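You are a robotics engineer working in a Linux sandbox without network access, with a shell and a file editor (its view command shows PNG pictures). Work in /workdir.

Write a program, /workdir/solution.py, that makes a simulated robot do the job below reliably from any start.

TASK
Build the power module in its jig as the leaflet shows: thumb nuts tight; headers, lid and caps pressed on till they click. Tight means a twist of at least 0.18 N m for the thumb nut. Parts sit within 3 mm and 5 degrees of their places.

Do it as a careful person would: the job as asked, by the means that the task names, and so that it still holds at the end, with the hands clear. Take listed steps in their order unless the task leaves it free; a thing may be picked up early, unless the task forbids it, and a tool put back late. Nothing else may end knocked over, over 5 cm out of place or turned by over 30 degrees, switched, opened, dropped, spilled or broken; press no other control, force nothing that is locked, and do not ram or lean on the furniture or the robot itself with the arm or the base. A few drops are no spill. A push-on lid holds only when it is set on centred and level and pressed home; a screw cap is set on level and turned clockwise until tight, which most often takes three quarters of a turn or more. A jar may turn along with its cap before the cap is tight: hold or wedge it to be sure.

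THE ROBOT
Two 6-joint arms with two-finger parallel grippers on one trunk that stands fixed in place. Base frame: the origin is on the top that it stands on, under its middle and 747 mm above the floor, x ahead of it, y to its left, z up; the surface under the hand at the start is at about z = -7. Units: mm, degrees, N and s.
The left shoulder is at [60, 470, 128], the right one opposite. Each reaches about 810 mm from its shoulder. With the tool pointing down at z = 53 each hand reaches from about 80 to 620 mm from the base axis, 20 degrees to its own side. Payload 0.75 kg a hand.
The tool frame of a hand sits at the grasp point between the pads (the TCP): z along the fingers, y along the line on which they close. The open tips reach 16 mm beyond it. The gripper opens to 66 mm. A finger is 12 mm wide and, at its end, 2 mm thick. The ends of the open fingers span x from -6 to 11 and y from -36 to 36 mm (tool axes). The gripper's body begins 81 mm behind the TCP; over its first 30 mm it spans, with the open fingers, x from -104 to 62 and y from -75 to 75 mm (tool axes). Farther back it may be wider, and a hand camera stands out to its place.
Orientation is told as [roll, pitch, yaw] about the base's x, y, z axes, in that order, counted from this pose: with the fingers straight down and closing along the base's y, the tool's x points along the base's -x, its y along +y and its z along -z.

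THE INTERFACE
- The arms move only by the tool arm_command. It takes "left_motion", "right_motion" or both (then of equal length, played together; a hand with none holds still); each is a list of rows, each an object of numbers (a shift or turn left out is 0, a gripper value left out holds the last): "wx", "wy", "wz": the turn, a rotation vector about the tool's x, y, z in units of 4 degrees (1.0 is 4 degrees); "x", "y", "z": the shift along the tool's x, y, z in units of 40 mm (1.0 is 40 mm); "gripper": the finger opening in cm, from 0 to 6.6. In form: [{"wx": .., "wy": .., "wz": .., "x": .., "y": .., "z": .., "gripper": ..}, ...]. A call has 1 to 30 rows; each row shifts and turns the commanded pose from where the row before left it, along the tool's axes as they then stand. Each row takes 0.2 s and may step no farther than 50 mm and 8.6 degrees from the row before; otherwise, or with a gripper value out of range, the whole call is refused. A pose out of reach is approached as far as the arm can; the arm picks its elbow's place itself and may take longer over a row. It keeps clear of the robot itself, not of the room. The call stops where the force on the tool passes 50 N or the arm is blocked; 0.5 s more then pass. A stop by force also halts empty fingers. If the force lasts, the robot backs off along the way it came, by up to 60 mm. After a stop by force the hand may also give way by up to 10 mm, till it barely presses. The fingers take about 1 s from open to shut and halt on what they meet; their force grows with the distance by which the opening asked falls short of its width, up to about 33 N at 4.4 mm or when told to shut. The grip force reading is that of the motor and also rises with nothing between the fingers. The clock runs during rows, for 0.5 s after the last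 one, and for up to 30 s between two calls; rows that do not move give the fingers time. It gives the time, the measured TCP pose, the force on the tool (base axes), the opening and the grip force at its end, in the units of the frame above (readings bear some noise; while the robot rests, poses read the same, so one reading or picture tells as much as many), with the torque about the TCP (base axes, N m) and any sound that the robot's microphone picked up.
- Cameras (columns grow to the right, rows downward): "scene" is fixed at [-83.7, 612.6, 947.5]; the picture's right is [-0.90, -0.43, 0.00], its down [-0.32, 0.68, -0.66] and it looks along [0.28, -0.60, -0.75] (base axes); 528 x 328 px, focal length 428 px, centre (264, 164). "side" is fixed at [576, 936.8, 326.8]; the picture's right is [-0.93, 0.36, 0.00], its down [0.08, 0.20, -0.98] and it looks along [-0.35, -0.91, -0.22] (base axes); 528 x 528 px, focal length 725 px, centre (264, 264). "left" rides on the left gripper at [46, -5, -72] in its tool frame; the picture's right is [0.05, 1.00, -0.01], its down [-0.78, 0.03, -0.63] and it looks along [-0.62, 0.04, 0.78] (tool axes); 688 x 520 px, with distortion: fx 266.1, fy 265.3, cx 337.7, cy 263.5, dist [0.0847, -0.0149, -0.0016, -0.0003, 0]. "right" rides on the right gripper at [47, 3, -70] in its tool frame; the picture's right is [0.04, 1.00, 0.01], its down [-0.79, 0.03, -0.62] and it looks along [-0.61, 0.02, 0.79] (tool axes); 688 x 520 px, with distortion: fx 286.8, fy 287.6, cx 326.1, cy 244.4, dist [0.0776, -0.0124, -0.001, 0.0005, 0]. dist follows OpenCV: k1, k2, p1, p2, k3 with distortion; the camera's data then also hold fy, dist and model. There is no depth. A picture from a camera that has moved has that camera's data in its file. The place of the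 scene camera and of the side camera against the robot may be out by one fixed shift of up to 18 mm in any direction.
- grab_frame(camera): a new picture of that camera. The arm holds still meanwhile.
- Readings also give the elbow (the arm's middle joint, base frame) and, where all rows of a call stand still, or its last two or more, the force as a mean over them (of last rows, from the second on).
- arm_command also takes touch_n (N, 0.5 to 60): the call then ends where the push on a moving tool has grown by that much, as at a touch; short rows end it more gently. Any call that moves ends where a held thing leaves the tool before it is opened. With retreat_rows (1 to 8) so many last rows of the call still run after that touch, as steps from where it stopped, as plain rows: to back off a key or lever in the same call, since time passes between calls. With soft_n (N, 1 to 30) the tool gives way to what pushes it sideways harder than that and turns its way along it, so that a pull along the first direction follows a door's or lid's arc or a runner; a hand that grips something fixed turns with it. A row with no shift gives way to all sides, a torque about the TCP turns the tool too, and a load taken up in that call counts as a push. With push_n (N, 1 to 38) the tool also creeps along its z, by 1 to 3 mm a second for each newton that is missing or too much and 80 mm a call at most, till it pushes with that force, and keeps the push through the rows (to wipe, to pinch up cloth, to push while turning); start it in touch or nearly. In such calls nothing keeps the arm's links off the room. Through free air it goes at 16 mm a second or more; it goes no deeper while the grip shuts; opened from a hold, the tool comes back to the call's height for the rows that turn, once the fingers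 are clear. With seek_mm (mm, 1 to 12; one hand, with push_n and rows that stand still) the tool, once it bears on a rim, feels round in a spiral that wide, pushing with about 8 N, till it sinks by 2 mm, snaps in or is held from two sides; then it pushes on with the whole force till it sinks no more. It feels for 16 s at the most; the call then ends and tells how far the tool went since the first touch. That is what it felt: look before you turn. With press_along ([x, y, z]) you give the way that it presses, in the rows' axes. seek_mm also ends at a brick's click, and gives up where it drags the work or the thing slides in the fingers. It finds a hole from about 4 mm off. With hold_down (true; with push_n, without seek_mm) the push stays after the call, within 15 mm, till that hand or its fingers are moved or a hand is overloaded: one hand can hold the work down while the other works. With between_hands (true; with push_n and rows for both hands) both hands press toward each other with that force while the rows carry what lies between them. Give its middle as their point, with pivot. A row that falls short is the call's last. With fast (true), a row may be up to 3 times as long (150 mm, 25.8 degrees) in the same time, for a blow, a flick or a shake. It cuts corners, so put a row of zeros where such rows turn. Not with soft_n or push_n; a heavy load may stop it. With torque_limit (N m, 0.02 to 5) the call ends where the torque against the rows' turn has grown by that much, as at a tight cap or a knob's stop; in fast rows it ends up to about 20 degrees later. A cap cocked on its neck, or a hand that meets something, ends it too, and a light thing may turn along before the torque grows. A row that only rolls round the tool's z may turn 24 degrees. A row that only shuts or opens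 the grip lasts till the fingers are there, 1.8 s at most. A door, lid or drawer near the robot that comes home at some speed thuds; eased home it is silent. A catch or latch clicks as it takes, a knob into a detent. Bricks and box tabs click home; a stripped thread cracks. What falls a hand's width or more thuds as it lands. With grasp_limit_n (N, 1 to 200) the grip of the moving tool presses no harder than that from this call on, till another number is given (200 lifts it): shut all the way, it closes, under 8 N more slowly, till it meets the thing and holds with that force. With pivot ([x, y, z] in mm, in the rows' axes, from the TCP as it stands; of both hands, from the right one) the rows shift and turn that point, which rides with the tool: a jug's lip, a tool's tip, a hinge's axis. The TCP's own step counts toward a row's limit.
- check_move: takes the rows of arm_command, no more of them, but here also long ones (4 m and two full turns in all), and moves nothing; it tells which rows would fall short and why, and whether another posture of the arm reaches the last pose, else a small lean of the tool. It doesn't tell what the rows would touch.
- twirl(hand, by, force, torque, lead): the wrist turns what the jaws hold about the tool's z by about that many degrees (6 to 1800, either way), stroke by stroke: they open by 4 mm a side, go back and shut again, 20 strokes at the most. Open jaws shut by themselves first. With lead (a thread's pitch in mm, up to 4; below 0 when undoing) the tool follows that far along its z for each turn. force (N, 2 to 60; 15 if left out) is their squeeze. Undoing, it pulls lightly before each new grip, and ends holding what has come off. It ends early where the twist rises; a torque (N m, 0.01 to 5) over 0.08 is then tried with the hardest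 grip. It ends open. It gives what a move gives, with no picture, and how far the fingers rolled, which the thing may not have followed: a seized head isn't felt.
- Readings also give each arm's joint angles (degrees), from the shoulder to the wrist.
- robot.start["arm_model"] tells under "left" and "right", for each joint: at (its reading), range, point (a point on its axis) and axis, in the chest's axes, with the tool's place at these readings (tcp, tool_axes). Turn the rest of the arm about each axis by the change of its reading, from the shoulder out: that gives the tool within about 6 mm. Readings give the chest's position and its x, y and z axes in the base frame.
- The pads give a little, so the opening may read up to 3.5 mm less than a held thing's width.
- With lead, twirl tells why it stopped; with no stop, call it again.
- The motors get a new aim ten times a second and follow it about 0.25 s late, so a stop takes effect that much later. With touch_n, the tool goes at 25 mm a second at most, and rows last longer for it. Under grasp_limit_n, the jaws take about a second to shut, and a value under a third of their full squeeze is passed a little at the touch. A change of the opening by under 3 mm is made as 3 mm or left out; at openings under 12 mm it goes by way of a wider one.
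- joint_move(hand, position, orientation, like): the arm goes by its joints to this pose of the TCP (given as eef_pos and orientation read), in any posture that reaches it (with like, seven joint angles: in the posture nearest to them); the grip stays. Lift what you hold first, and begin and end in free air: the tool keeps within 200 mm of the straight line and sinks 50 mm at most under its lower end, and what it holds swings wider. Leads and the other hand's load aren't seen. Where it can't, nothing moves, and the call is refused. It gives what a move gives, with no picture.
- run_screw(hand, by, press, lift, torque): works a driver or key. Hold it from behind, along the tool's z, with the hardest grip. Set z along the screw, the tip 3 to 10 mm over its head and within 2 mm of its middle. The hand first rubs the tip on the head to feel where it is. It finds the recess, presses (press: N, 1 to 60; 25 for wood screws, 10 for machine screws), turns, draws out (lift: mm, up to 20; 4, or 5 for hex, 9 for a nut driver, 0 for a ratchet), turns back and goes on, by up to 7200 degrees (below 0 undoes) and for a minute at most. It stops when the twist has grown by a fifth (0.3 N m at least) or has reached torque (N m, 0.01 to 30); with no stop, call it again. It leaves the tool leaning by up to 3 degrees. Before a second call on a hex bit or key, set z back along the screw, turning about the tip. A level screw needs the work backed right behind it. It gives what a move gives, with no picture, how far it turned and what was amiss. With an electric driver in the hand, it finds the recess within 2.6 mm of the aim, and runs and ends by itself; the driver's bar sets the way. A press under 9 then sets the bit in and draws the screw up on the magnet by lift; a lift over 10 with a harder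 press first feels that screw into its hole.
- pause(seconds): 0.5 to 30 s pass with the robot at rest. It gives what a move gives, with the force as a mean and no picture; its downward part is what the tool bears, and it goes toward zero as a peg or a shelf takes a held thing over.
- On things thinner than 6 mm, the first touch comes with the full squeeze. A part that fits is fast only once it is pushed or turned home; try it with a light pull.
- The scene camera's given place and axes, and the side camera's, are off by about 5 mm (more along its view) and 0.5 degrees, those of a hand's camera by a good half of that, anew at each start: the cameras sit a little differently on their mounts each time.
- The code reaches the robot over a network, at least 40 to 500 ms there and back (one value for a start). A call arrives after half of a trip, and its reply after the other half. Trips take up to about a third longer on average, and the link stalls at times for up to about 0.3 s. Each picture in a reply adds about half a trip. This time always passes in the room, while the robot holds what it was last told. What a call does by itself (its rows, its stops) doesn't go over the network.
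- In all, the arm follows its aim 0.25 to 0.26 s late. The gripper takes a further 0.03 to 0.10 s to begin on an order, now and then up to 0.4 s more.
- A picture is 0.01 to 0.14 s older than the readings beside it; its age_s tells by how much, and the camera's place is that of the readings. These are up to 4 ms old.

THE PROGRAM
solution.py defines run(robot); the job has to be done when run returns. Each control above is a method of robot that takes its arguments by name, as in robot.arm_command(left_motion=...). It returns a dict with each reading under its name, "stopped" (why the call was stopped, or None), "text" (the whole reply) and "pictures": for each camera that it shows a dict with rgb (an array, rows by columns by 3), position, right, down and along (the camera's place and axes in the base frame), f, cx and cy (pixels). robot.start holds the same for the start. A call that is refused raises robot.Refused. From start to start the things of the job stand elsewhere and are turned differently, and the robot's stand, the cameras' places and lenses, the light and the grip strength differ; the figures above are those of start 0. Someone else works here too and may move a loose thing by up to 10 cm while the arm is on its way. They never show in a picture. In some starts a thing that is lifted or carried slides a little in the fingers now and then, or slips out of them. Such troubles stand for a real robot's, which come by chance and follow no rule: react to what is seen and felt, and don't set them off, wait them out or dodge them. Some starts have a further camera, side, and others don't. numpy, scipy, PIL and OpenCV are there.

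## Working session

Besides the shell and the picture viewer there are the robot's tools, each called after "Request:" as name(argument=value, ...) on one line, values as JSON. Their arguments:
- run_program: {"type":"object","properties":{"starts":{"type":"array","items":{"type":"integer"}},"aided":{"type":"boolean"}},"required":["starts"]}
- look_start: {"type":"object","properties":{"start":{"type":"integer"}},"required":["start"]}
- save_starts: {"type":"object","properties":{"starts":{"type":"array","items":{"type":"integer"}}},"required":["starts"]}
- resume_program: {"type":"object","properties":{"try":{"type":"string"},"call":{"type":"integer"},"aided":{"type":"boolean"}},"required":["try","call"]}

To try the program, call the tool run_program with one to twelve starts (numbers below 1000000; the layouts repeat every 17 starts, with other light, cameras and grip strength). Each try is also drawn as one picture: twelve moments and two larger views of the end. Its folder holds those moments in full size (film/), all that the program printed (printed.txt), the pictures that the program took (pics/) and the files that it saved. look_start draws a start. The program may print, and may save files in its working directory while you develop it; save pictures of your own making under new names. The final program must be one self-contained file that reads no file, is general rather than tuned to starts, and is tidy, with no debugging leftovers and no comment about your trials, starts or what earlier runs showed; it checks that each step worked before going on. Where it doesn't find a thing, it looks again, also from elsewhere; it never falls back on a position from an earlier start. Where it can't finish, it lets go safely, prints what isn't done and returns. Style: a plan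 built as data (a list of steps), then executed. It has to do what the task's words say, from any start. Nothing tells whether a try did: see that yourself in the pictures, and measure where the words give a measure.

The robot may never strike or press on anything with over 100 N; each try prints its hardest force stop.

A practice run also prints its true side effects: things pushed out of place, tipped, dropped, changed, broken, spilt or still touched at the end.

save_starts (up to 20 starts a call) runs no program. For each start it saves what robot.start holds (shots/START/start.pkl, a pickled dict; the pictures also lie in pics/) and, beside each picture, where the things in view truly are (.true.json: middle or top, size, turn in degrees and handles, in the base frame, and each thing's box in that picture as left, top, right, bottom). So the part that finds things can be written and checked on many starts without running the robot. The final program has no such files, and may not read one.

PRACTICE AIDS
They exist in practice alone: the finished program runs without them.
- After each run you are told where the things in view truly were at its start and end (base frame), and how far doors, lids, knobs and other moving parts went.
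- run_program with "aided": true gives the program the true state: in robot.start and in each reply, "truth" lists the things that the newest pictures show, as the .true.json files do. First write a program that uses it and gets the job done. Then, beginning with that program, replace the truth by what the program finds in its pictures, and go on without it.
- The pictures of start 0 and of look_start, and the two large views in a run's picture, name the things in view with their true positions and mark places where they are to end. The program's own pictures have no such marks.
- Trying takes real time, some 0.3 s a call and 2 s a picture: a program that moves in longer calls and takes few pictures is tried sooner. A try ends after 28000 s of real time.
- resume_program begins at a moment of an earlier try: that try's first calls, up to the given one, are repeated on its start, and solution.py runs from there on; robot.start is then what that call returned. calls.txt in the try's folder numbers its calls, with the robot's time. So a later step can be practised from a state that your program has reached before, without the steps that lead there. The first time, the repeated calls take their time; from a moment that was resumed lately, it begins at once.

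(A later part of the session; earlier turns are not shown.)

View /workdir/v/m.png

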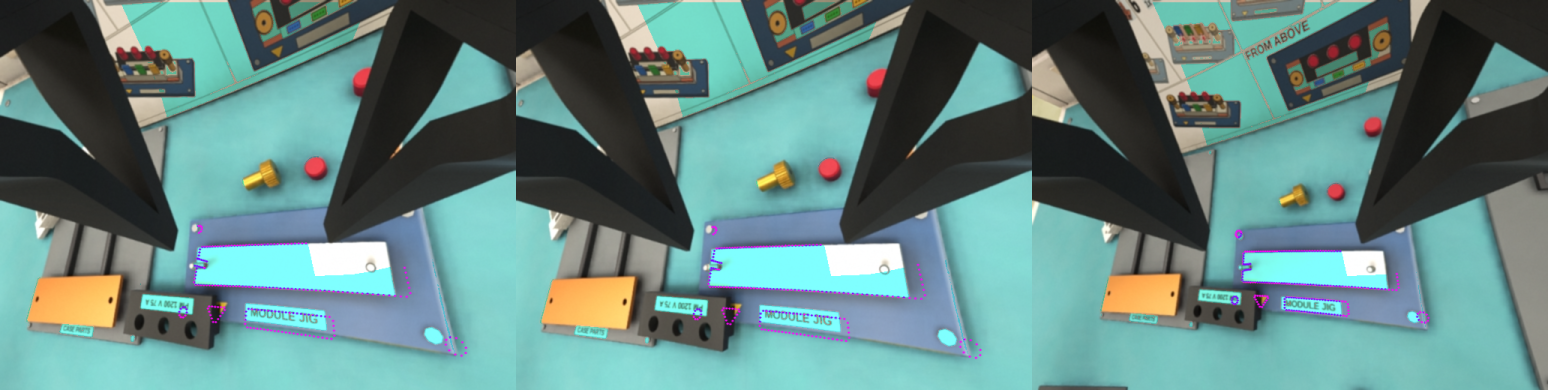

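View /workdir/v/m2.png

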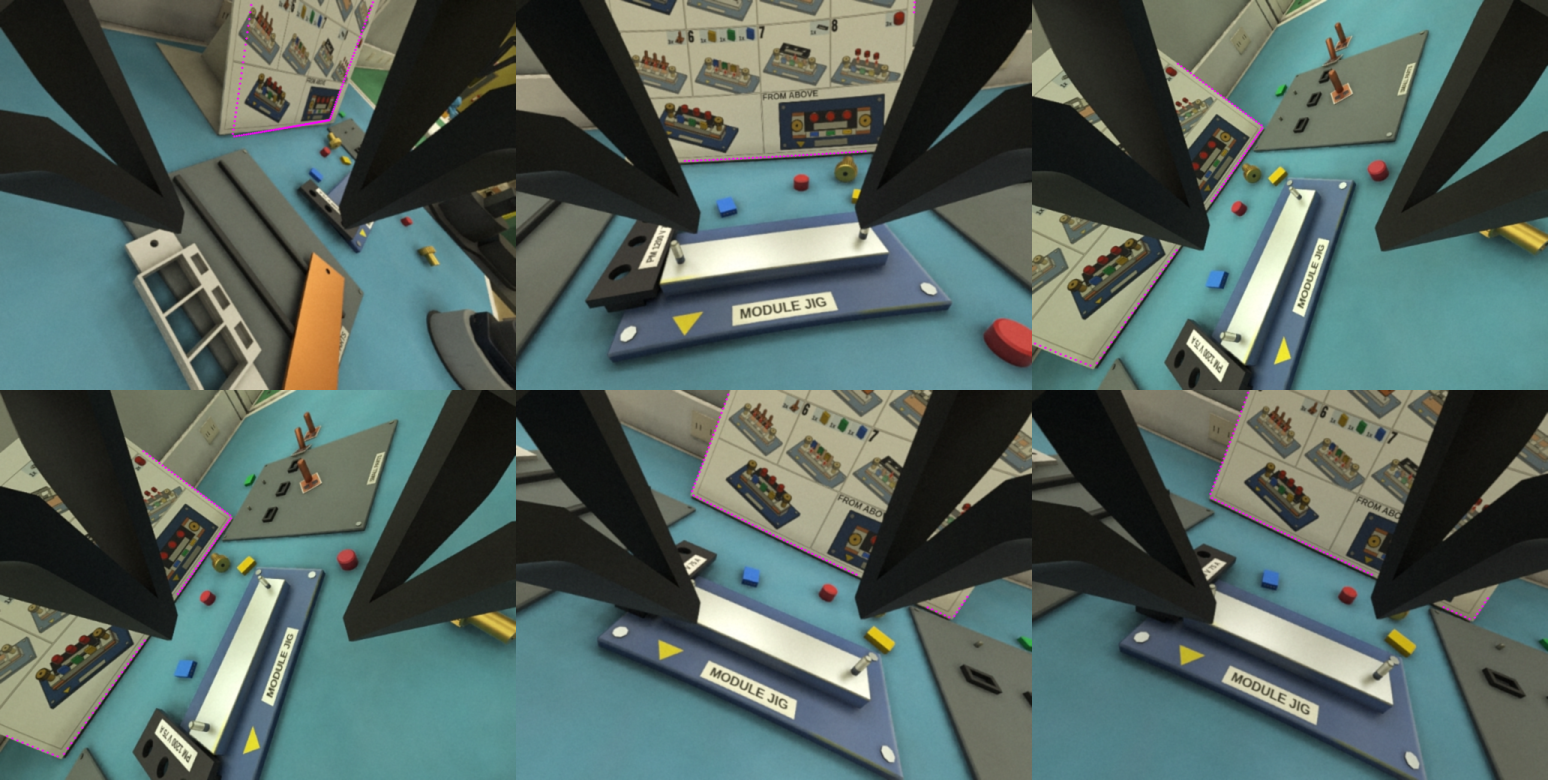

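```bash
cd /workdir && ls && wc -l src/*.py && cat build.py
```

```text
__pycache__
a1.py
a10.py
a11.py
a12.py
a13.py
a14.py
a15.py
a2.py
a20.py
a21.py
a22.py
a23.py
a24.py
a25.py
a26.py
a27.py
a28.py
a29.py
a3.py
a30.py
a31.py
a32.py
a4.py
a5.py
a6.py
a7.py
a8.py
a9.py
an1.py
an10.py
an11.py
an12.py
an13.py
an14.py
an15.py
an16.py
an2.py
an3.py
an4.py
an5.py
an6.py
an7.py
an8.py
an9.py
ba.py
build.py
dev
ed.py
jig0.pkl
jig1.pkl
kin.py
lay.py
lg.sh
mont.py
off.py
par1.pkl
par2.pkl
parts.pkl
pics
poses.pkl
poses2.pkl
recal.py
runs
shots
sn.py
sol.py
solution.py
src
src_bak_0345
src_bak_0515
st.py
start0
tl.py
tr.py
v
vis0.py
   211 src/10_geometry.py
    25 src/20_hand.py
   216 src/30_vision.py
   242 src/40_arm.py
    88 src/50_models.py
   135 src/60_world.py
   126 src/70_calibration.py
   112 src/75_finding.py
   113 src/78_survey.py
   164 src/80_grasping.py
   128 src/82_looking.py
   162 src/85_handling.py
   198 src/90_steps.py
  1920 total
import glob,sys,re
code='\n\n'.join(open(f).read().rstrip()+'\n' for f in sorted(glob.glob('/workdir/src/*.py')))
open('/workdir/sol.py','w').write(code)
if not sys.argv[1:]: code=''.join(l for l in code.splitlines(True) if not l.rstrip().endswith('#D'))
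for d in sys.argv[1:]: code+='\n\n'+(d if '=' in d else open(f'/workdir/dev/{d}.py').read())
if sys.argv[1:]: code='import os\nos.environ["OMP_NUM_THREADS"]=os.environ["OPENBLAS_NUM_THREADS"]="1"\n'+code
open('/workdir/solution.py','w').write(code);compile(code,'solution.py','exec');print(len(code.split('\n')),'lines')
```

```bash
cd /workdir && cat src/00* src/10* src/20* src/30* 2>/dev/null
```

```text
"""Builds the power module in its jig, as the leaflet shows.

The hand cameras first calibrate both arms against the jig. Every part is then found by its
colour, measured by fitting the edges of its model, carried to its seat and checked there.
Lengths are in mm, forces in N; a "place" is a 4 x 4 pose in the base frame.
"""
import contextlib
import itertools
import re
from collections import namedtuple
from dataclasses import dataclass

import cv2
import numpy as np

DEG = np.pi / 180
X, Y, Z = np.eye(3)


# ---------------------------------------------------------------- geometry

def unit(v):
    return v / (np.linalg.norm(v, axis=-1, keepdims=True) + 1e-12)


def shift(offset):
    """The pose (or stack of poses) that only shifts."""
    offset = np.asarray(offset, float)
    pose = np.tile(np.eye(4), offset.shape[:-1] + (1, 1))
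    pose[..., :3, 3] = offset
    return pose


def spin(axis, angle):
    """The pose (or stack of poses) that only turns about axis 'x', 'y' or 'z'."""
    i, j = {'x': (1, 2), 'y': (2, 0), 'z': (0, 1)}[axis]
    pose = np.tile(np.eye(4), np.shape(angle) + (1, 1))
    pose[..., i, i] = pose[..., j, j] = np.cos(angle)
    pose[..., j, i], pose[..., i, j] = np.sin(angle), -np.sin(angle)
    return pose


def inv(pose):
    result = pose.copy()
    result[..., :3, :3] = np.swapaxes(pose[..., :3, :3], -1, -2)
    result[..., :3, 3:] = -result[..., :3, :3] @ pose[..., :3, 3:]
    return result


def apply(pose, points):
    """Points moved by one pose, or a list of points moved by each of a stack of poses."""
    moved = np.asarray(points, float) @ np.swapaxes(pose[..., :3, :3], -1, -2)
    return moved + (pose[:3, 3] if pose.ndim == 2 else pose[..., None, :3, 3])


def twist(vector):
    """The pose for a shift and a rotation vector."""
    pose = shift(vector[:3])
    pose[:3, :3] = cv2.Rodrigues(np.asarray(vector[3:6], float))[0]
    return pose


def untwist(pose):
    turn = pose[:3, :3]
    sine = (turn - turn.T)[[2, 0, 1], [1, 2, 0]] / 2
    angle = np.arctan2(np.linalg.norm(sine), (np.trace(turn) - 1) / 2)
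    return np.r_[pose[:3, 3], unit(sine) * angle if angle < 3 else cv2.Rodrigues(turn)[0].ravel()]


def adjoint(pose):
    """Carries a small twist from a pose's own axes to those of its parent."""
    turn = pose[:3, :3]
    return np.block([[turn, np.cross(pose[:3, 3], turn.T).T], [np.zeros((3, 3)), turn]])


def angle_between(a, b):
    return np.arccos(np.clip((unit(a) * unit(b)).sum(-1), -1, 1))


def turn_onto(a, b):
    """The shortest turn that takes direction a to direction b."""
    return twist(np.r_[0, 0, 0, unit(np.cross(a, b)) * angle_between(a, b)])


def grid(*axes):
    """Every combination of the given values, one flat array for each axis."""
    return [a.ravel() for a in np.meshgrid(*[np.asarray(a, float) for a in axes], indexing='ij')]


def around(count):
    return np.arange(count) * 2 * np.pi / count


DOWN = spin('y', np.pi)


# ---------------------------------------------------------------- shapes

Disc = namedtuple('Disc', 'diameter x y', defaults=(0, 0))
Solid = namedtuple('Solid', 'outline foot top edges', defaults=('top foot side',))
Mark = namedtuple('Mark', 'outline height facing', defaults=(1,))


def box(length, width, x=0, y=0):
    return np.array([[-1, -1], [1, -1], [1, 1], [-1, 1]]) * [length / 2, width / 2] + [x, y]


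def at_height(points, z):
    return np.c_[points, np.full(len(points), float(z))]


def trace(outline, step):
    """Points along a disc or an anticlockwise polygon, with their outward normals."""
    if isinstance(outline, Disc):
        angles = around(max(10, int(np.pi * outline.diameter / min(step, 2.5))))
        normals = np.c_[np.cos(angles), np.sin(angles)]
        return outline[1:] + outline.diameter / 2 * normals, normals
    points, normals = [], []
    for a, b in zip(outline, np.roll(outline, -1, 0)):
        count = max(3, int(np.linalg.norm(b - a) / step))
        points.append(a + np.outer((np.arange(count) + .75) / (count + .5), b - a))
        normals.append(np.tile(unit(b - a)[::-1] * [1, -1], (count, 1)))
    return np.vstack(points), np.vstack(normals)


class Hull:
    """A union of convex bodies, each given by its planes (outward normal, distance)."""

    def __init__(self, bodies):
        self.planes = np.vstack(bodies)
        self.first = np.cumsum([0] + [len(body) for body in bodies[:-1]])

    def distance(self, points):
        beyond = points @ self.planes[:, :3].T - self.planes[:, 3]
        return np.maximum.reduceat(beyond, self.first, 1).min(1)

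    def hides(self, points, eye, grow=-.15):
        """Whether the hull lies between each point and the eye."""
        beyond = points @ self.planes[:, :3].T - self.planes[:, 3] - grow
        slope = (eye - points) @ self.planes[:, :3].T
        slope[abs(slope) < 1e-9] = 1e-9
        enter = np.maximum.reduceat(np.where(slope < 0, -beyond / slope, 0), self.first, 1)
        leave = np.minimum.reduceat(np.where(slope > 0, -beyond / slope, 1), self.first, 1)
        return (np.maximum(enter, 0) < np.minimum(leave, 1)).any(1)


class Shape(Hull):
    """A model made of upright prisms and flat marks, with the edges that a camera sees."""

    def __init__(self, solids, marks=(), step=3, scale=1.):
        bodies, skin, edges, rounds = [], [], [np.zeros((0, 12))], [np.zeros((0, 5))]
        for outline, foot, top, shown in solids:
            points, normals = trace(outline, step)
            out = at_height(normals, 0)
            for name, z, facing in (('top', top, Z), ('foot', foot, -Z)):
                skin.append(at_height(points[::4], z))
                if name in shown:
                    edges.append(np.c_[at_height(points, z), np.cross(Z, out), out, 0 * out + facing])
                if 'outline' in shown:
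                    edges.append(np.c_[at_height(points, z), np.cross(Z, out), np.tile(-facing[2] * out + .08 * Z, 2)])
            count = int((top - foot) / step) if 'side' in shown else 0
            heights = foot + (top - foot) * (np.arange(count) + .75) / (count + .5)
            if isinstance(outline, Disc):
                rounds += [[[outline.x, outline.y, outline.diameter / 2, z, way]] for z in heights for way in (-1, 1)]
                walls = np.c_[np.cos(around(12)), np.sin(around(12))]
                reach = walls @ outline[1:] + .485 * outline.diameter
            else:
                walls = unit(np.roll(outline, -1, 0) - outline)[:, ::-1] * [1, -1]
                reach = (walls * outline).sum(1)
                out = at_height(walls, 0)
                edges += [np.c_[at_height(outline, z), 0 * out + Z, out, np.roll(out, 1, 0)] for z in heights]
            bodies.append(np.vstack([np.c_[at_height(walls, 0), reach], [0, 0, 1, top], [0, 0, -1, -foot]]))
        for outline, z, facing in marks:
            points, normals = trace(outline, step)
            out = at_height(normals, 0)
            edges.append(np.c_[at_height(points, z), np.cross(Z, out), 0 * out + facing * Z, 0 * out + facing * Z])
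        super().__init__(bodies)
        self.edges, self.rounds, self.skin = np.vstack(edges), np.vstack(rounds), np.vstack(skin) * scale
        self.planes[:, 3] *= scale
        self.edges[:, :3] *= scale
        self.rounds[:, :4] *= scale
        self.low, self.high = self.skin.min(0), self.skin.max(0)
        self.middle = (self.low + self.high) / 2

    def seen_from(self, eye):
        """The edge points that an eye sees, and the way that the edge runs at each."""
        points, along, face, other_face = np.split(self.edges, 4, 1)
        sight = unit(eye - points)
        facing = np.maximum((sight * face).sum(1), (sight * other_face).sum(1)) > .08
        x, y, radius, z, way = self.rounds.T
        bearing = np.arctan2(eye[1] - y, eye[0] - x)
        bearing += way * np.arccos(radius / np.maximum(radius, np.hypot(eye[0] - x, eye[1] - y)))
        limbs = np.c_[x + radius * np.cos(bearing), y + radius * np.sin(bearing), z]
        points, along = np.vstack([points[facing], limbs]), np.vstack([along[facing], 0 * limbs + Z])
        seen = (abs((unit(eye - points) * along).sum(1)) < .97) & ~self.hides(points, eye)
        return points[seen], along[seen]


@dataclass(eq=False)
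class Thing:
    name: str
    shape: Hull
    place: np.ndarray

    @property
    def middle(self):
        return apply(self.place, self.shape.middle)

    def hides(self, points, eye, grow):
        local = inv(self.place)
        return self.shape.hides(apply(local, points), apply(local, eye), grow)
# ---------------------------------------------------------------- the hand's shape

# Sections of a finger in tool axes: z, least and greatest x, inner and outer y beyond half the opening.
FINGER = np.array([[15.7, -1.2, 8.5, .2, 1.9], [0, -7.5, 11.8, 1.4, 8.7], [-20, -15.5, 16.2, 3, 17.7],
                   [-40, -23.2, 22.5, 4.5, 25.5], [-50, -25, 28, 5.8, 26.7], [-72, -21, 21, 7, 30]])
TIP = np.array([3.6, 0, 15.7])


def finger_corners(depths, opening, grow=0.):
    """Corners of both fingers' sections at the given tool z: [finger, section, corner, xyz]."""
    z, x0, x1, y0, y1 = [np.interp(depths, FINGER[::-1, 0], column[::-1]) for column in FINGER.T]
    corners = np.stack([np.c_[x, y + opening / 2, z + grow]
                        for x in (x0 - grow, x1 + grow) for y in (y0 - grow, y1 + grow)], 1)
    return np.stack([corners, corners * [1, -1, 1]])


def hand_balls(opening):
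    """Balls (x, y, z, radius) in tool axes that cover the fingers, the hand and the wrist."""
    corners = finger_corners([15.7, 12, 8, 4, 0, -6, -13, -21, -30, -40, -50, -62], opening)
    fingers = np.concatenate([corners, (corners[:, :, :2] + corners[:, :, 2:]) / 2], 2).reshape(-1, 3)
    rail = [(x, y, -85, 19) for x in (-11, 11) for y in range(-64, 65, 16)]
    camera = [(52, y, -80, 14) for y in (-5, 5)]
    bracket = [(x, y, z, 19) for x, z in ((-97, -111), (-78, -121), (-55, -124), (-30, -105)) for y in (-11, 11)]
    wrist = [(0, 0, z, 42) for z in (-130, -165, -200)]
    return np.vstack([np.c_[fingers, np.clip(-fingers[:, 2] / 15, 0, 4)], rail, camera, bracket, wrist])
# ---------------------------------------------------------------- pictures and model fitting

class Picture:
    """A hand camera's picture, with the arm's state when it was taken."""

    def __init__(self, raw, arm):
        self.rgb = cv2.GaussianBlur(np.ascontiguousarray(raw['rgb'], np.uint8), (0, 0), .6)
        self.lens = np.array([[raw['f'], 0, raw['cx']], [0, raw.get('fy', raw['f']), raw['cy']], [0, 0, 1]])
        self.distortion = np.array(raw.get('dist', np.zeros(5)), float)
        self.arm, self.opening = arm, arm.opening
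        self.joints = (arm.joints + arm.joints_read_at(camera_pose(raw) @ inv(arm.mount))) / 2
        self.blind = self.finger_mask(.7 if arm.calibrated else 7)
        self.masks = {}

    @property
    def camera(self):
        return self.arm.tool_at(self.joints) @ self.arm.eye

    def project(self, points):
        """Pixels of points that are given in the camera's axes."""
        k1, k2, p1, p2 = self.distortion[:4]
        x, y = np.moveaxis(points[..., :2] / np.maximum(points[..., 2:], 1e-3), -1, 0)
        r = np.minimum(x * x + y * y, 4)
        bulge = 1 + k1 * r + k2 * r * r
        bent = np.stack([x * bulge + 2 * p1 * x * y + p2 * (r + 2 * x * x),
                         y * bulge + 2 * p2 * x * y + p1 * (r + 2 * y * y)], -1)
        return bent * self.lens.diagonal()[:2] + self.lens[:2, 2]

    def on_level(self, pixels, z):
        """Where the rays through these pixels come down to height z; nan where they don't."""
        pixels = np.asarray(pixels, float).reshape(-1, 1, 2)
        flat = cv2.undistortPointsIter(pixels, self.lens, self.distortion, None, None, (3, 20, 1e-6))
        camera = self.camera
        rays = unit(at_height(flat[:, 0], 1)) @ camera[:3, :3].T
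        return camera[:3, 3] + rays * (z - camera[2, 3]) / np.where(rays[:, 2:] < -.1, rays[:, 2:], np.nan)

    def finger_mask(self, grow):
        mask = np.pad(np.zeros(np.subtract(self.rgb.shape[:2], 6), np.uint8), 3, constant_values=1)
        corners = finger_corners([15.7, 8, 0, -10, -20, -30, -40, -50, -72], self.opening, grow)
        for finger in self.project(apply(inv(self.arm.eye), corners)):
            for pair in zip(finger, finger[1:]):
                cv2.fillConvexPoly(mask, cv2.convexHull(np.rint(np.vstack(pair)).astype(np.int32)), 1)
        return mask

    def is_blind(self, pixels):
        rows, columns = self.blind.shape
        column, row = np.moveaxis(np.rint(np.clip(pixels, 0, [columns - 1, rows - 1])).astype(int), -1, 0)
        return self.blind[row, column] > 0

    def colours_at(self, points):
        """The colours at a sheet of points in the base frame; nan where they are out of sight."""
        pixels = self.project(apply(inv(self.camera), points))
        colours = cv2.remap(self.rgb, pixels.astype(np.float32), None, cv2.INTER_LINEAR).astype(np.float32)
        colours[self.is_blind(pixels)] = np.nan
        return colours

    def mask(self, colour):
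        """The pixels that are 'warm', 'green', or more 'blue' or 'white' than their surroundings."""
        if colour not in self.masks:
            red, green, blue = cv2.split(self.rgb / np.float32(self.arm.grey))
            if colour == 'warm':
                mask = (red > 1.45 * np.minimum(blue, green) + .05) & (red > .8 * green) & (red > blue)
            elif colour == 'green':
                mask = green > 1.35 * np.maximum(red, blue) + .05
            elif colour == 'blue':
                mask = (blue - red > 1.2 * local_median(blue - red) + .05) & (blue > 1.7 * red + .1) & (blue > 1.25 * green)
            else:
                brightest = np.maximum(np.maximum(red, blue), green)
                level = np.minimum(red, blue)
                mask = (level > np.clip(1.3 * local_median(level), .85, 1.4)) & (level > .7 * brightest)
            self.masks[colour] = np.packbits(mask & (self.blind == 0), 1)
        return np.unpackbits(self.masks[colour], 1, self.blind.shape[1])

    def edge_field(self, pixels, margin, blur):
        """Round these pixels, the direction of the edge as a doubled angle; near zero where it is plain."""
        (left, top), (right, bottom) = np.maximum([pixels.min(0) - margin, pixels.max(0) + margin], 0).astype(int)
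        window = np.s_[top:bottom, left:right]
        gx, gy = [cv2.Sobel(self.rgb[window], cv2.CV_32F, a, 1 - a, scale=1 / 8) for a in (1, 0)]
        a, b = [cv2.transform(product, np.ones((1, 3), np.float32)) for product in (gx * gx - gy * gy, 2 * gx * gy)]
        strength = (self.blind[window] == 0) / (cv2.magnitude(a, b) + 60)
        directions = np.zeros(self.blind.shape + (2,), np.float32)
        directions[window] = cv2.GaussianBlur(np.dstack([a * strength, b * strength]), (0, 0), blur)
        return directions

    def nearest_edges(self, pixels, normals, radius):
        """How far along each normal the likeliest edge lies, how distinct it is (0 to 1), and which way glare shifts it."""
        steps = np.arange(-radius - 1, radius + 1.01, .5)
        lines = pixels[:, None] + steps[:, None] * normals[:, None]
        aside = normals[:, None, ::-1] * [1, -1]
        profile = sum(cv2.remap(self.rgb, np.float32(lines + k * aside), None, cv2.INTER_CUBIC) / 3
                      for k in (-1, 0, 1))
        slope = np.linalg.norm(profile[:, 3:] - profile[:, :-3], axis=2) / 1.5
        before, peak, after, steps = slope[:, :-2], slope[:, 1:-1], slope[:, 2:], steps[2:-3] + .25
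        usable = (peak >= before) & (peak > after) & (peak > 2.5) & ~self.is_blind(lines[:, 2:-3])
        merit = usable * np.sqrt(peak) * np.exp(-.5 * (steps / (.6 * radius)) ** 2)
        line, best = np.arange(len(pixels)), merit.argmax(1)
        before, peak, after = before[line, best], peak[line, best], after[line, best]
        between = np.clip(.25 * (before - after) / np.minimum(before - 2 * peak + after, -1e-6), -.5, .5)
        near, far = profile[line, best], profile[line, best + 5]
        clipped, contrast = np.clip((np.maximum(near, far) - 235) / 15, 0, 1), unit(near - far)
        return steps[best] + between, usable[line, best] * peak ** 2 / (peak ** 2 + 40), (clipped * contrast * abs(contrast)).sum(1)


View = namedtuple('View', 'picture camera slack', defaults=(.01,))
Fit = namedtuple('Fit', 'place score count information')


def local_median(level):
    coarse = cv2.medianBlur(np.uint8(np.clip(level[::4, ::4] * 100, 0, 255)), 25)
    return cv2.resize(coarse, level.shape[::-1]) / np.float32(100)


def hue_of(rgb):
    """Degrees from -60 (magenta) over 0 (red) and 120 (green) to 300."""
    return (cv2.cvtColor(np.float32(rgb).reshape(1, 1, 3), cv2.COLOR_RGB2HSV)[0, 0, 0] + 60) % 360 - 60


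def sheet(place, length, width, step):
    """A sheet of points round a place's origin, in rows as seen from its upper side."""
    x, y = np.meshgrid(np.arange(-length / 2, length / 2, step), np.arange(width / 2, -width / 2, -step))
    return apply(place, np.dstack([x, y, 0 * x]))


def camera_pose(raw):
    left, _, right = np.linalg.svd(np.array([raw['right'], raw['down'], raw['along']]).T)
    pose = shift(raw['position'])
    pose[:3, :3] = left @ right
    return pose


def visible_edges(view, shape, place, others=()):
    """The model's edge points that a view shows, with their pixels and their normals in the picture."""
    eye, to_camera = view.camera[:3, 3], inv(view.camera)
    points, along = shape.seen_from(apply(inv(place), eye))
    points, along = apply(place, points), along @ place[:3, :3].T
    pixels = view.picture.project(apply(to_camera, points))
    runs = unit(view.picture.project(apply(to_camera, points + .1 * along)) - pixels)
    seen = ~view.picture.is_blind(pixels) & (apply(to_camera, points)[:, 2] > 10)
    for other in others:
        if seen.any():
            seen[seen] = ~other.hides(points[seen] + 1.5 * unit(eye - points[seen]), eye, .3)
    return points[seen], pixels[seen], runs[seen, ::-1] * [1, -1]


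def best_slide(edge_field, pixels, normals, reach):
    """The shift in the picture that lays the model's edges best on the edges there, and how well."""
    steps = np.arange(-reach, reach + 1, max(1, reach // 8))
    slides = np.c_[tuple(grid(steps, steps))].astype(int)
    rows, columns = edge_field.shape[:2]
    at = np.clip(np.rint(pixels).astype(int) + slides[:, None], 0, [columns - 1, rows - 1])
    doubled = np.c_[normals[:, 0] ** 2 - normals[:, 1] ** 2, 2 * normals.prod(1)]
    agreement = edge_field.reshape(-1, 2).take(at @ [1, columns], 0).reshape(len(slides), -1) @ doubled.ravel()
    return slides[agreement.argmax()], agreement.max() / (len(pixels) + 10)


def fit(shape, start, views, spread, radii=(4, 3, 2, 2), others=(), slide=0):
    """Moves a model from its start place until its edges lie on those in the views.

    spread tells how far the start may be out: mm along, and degrees about, the frame's axes.
    Each view has unknowns of its own besides: a shift by about its slack, and how far its glare spreads.
    With slide, each picture is first searched that many pixels around.
    """
    centre, own = apply(start, shape.middle), [0, 1, 2, 6]
    prior = np.diag((np.array(spread) * [1, 1, 1, DEG, DEG, DEG]) ** -2.)
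    place, total, slacks = start, np.zeros(6), np.zeros((len(views), 4))
    for radius in radii:
        matches = {}
        for index, view in enumerate(views):
            points, pixels, normals = visible_edges(view, shape, shift(slacks[index, :3]) @ place, others)
            if len(points) < 10:
                continue
            jump = np.zeros(2)
            if slide:
                jump = best_slide(view.picture.edge_field(pixels, slide + 6, max(1, slide / 12)), pixels, normals, slide)[0]
            offset, weight, glare = view.picture.nearest_edges(pixels + jump, normals, radius)
            nudged = view.picture.project(apply(inv(view.camera), points + .01 * np.eye(3)[:, None]))
            slope = 100 * ((nudged - pixels) * normals).sum(2).T
            slope = np.c_[slope, np.cross(points - centre - total[:3], slope), glare]
            matches[index] = [slope, offset + normals @ jump + slope[:, :3] @ slacks[index, :3], weight, offset - glare * slacks[index, 3]]
        if not matches:
            return Fit(start, 0., 0, prior * 0)
        for _ in range(4):
            information, pull, coupled = prior * 0, -prior @ total, {}
            for index, (slope, offset, weight, error) in matches.items():
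                weighted = slope.T * (4 * weight / (1 + (error / (.3 * radius)) ** 2) ** 2)
                block, drive = weighted @ slope, weighted @ offset
                give = np.linalg.inv(block[own][:, own] + np.diag(np.r_[[views[index].slack] * 3, .3] ** -2))
                information = information + block[:6, :6] - block[:6, own] @ give @ block[own, :6]
                pull += drive[:6] - block[:6, own] @ give @ drive[own]
                coupled[index] = give, block, drive
            step = np.linalg.solve(information + prior, pull)
            for index, (give, block, drive) in coupled.items():
                slacks[index] = give @ (drive[own] - block[own, :6] @ step)
                slope, offset = matches[index][:2]
                matches[index][3] = offset - slope[:, :6] @ step - slope[:, own] @ slacks[index]
        pivot = shift(centre + total[:3])
        place, total, slide = pivot @ twist(step) @ inv(pivot) @ place, total + step, 0
    weight, error = [np.concatenate([match[k] for match in matches.values()]) for k in (2, 3)]
    fit.glare = slacks[:, 3]  #D
    return Fit(place, (weight / (1 + (error / .8) ** 4)).mean(), len(weight), information)


def sweep(shape, guesses, view, edge_field, reach, keep=3):
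    """The few guesses that fit a view best, each shifted on its level to where it does."""
    ranked = []
    for place in guesses:
        points, pixels, normals = visible_edges(view, shape, place)
        if len(points) > 15:
            thin = slice(None, None, 1 + len(points) // 120)
            jump, agreement = best_slide(edge_field, pixels[thin], normals[thin], reach)
            ranked.append((agreement, place, points.mean(0), jump))
    best = []
    for _, place, middle, jump in sorted(ranked, key=lambda entry: -entry[0])[:keep]:
        pixel = view.picture.project(apply(inv(view.camera), middle))
        best.append(shift(np.nan_to_num(view.picture.on_level(pixel + jump, middle[2])[0] - middle)) @ place)
    return best
```

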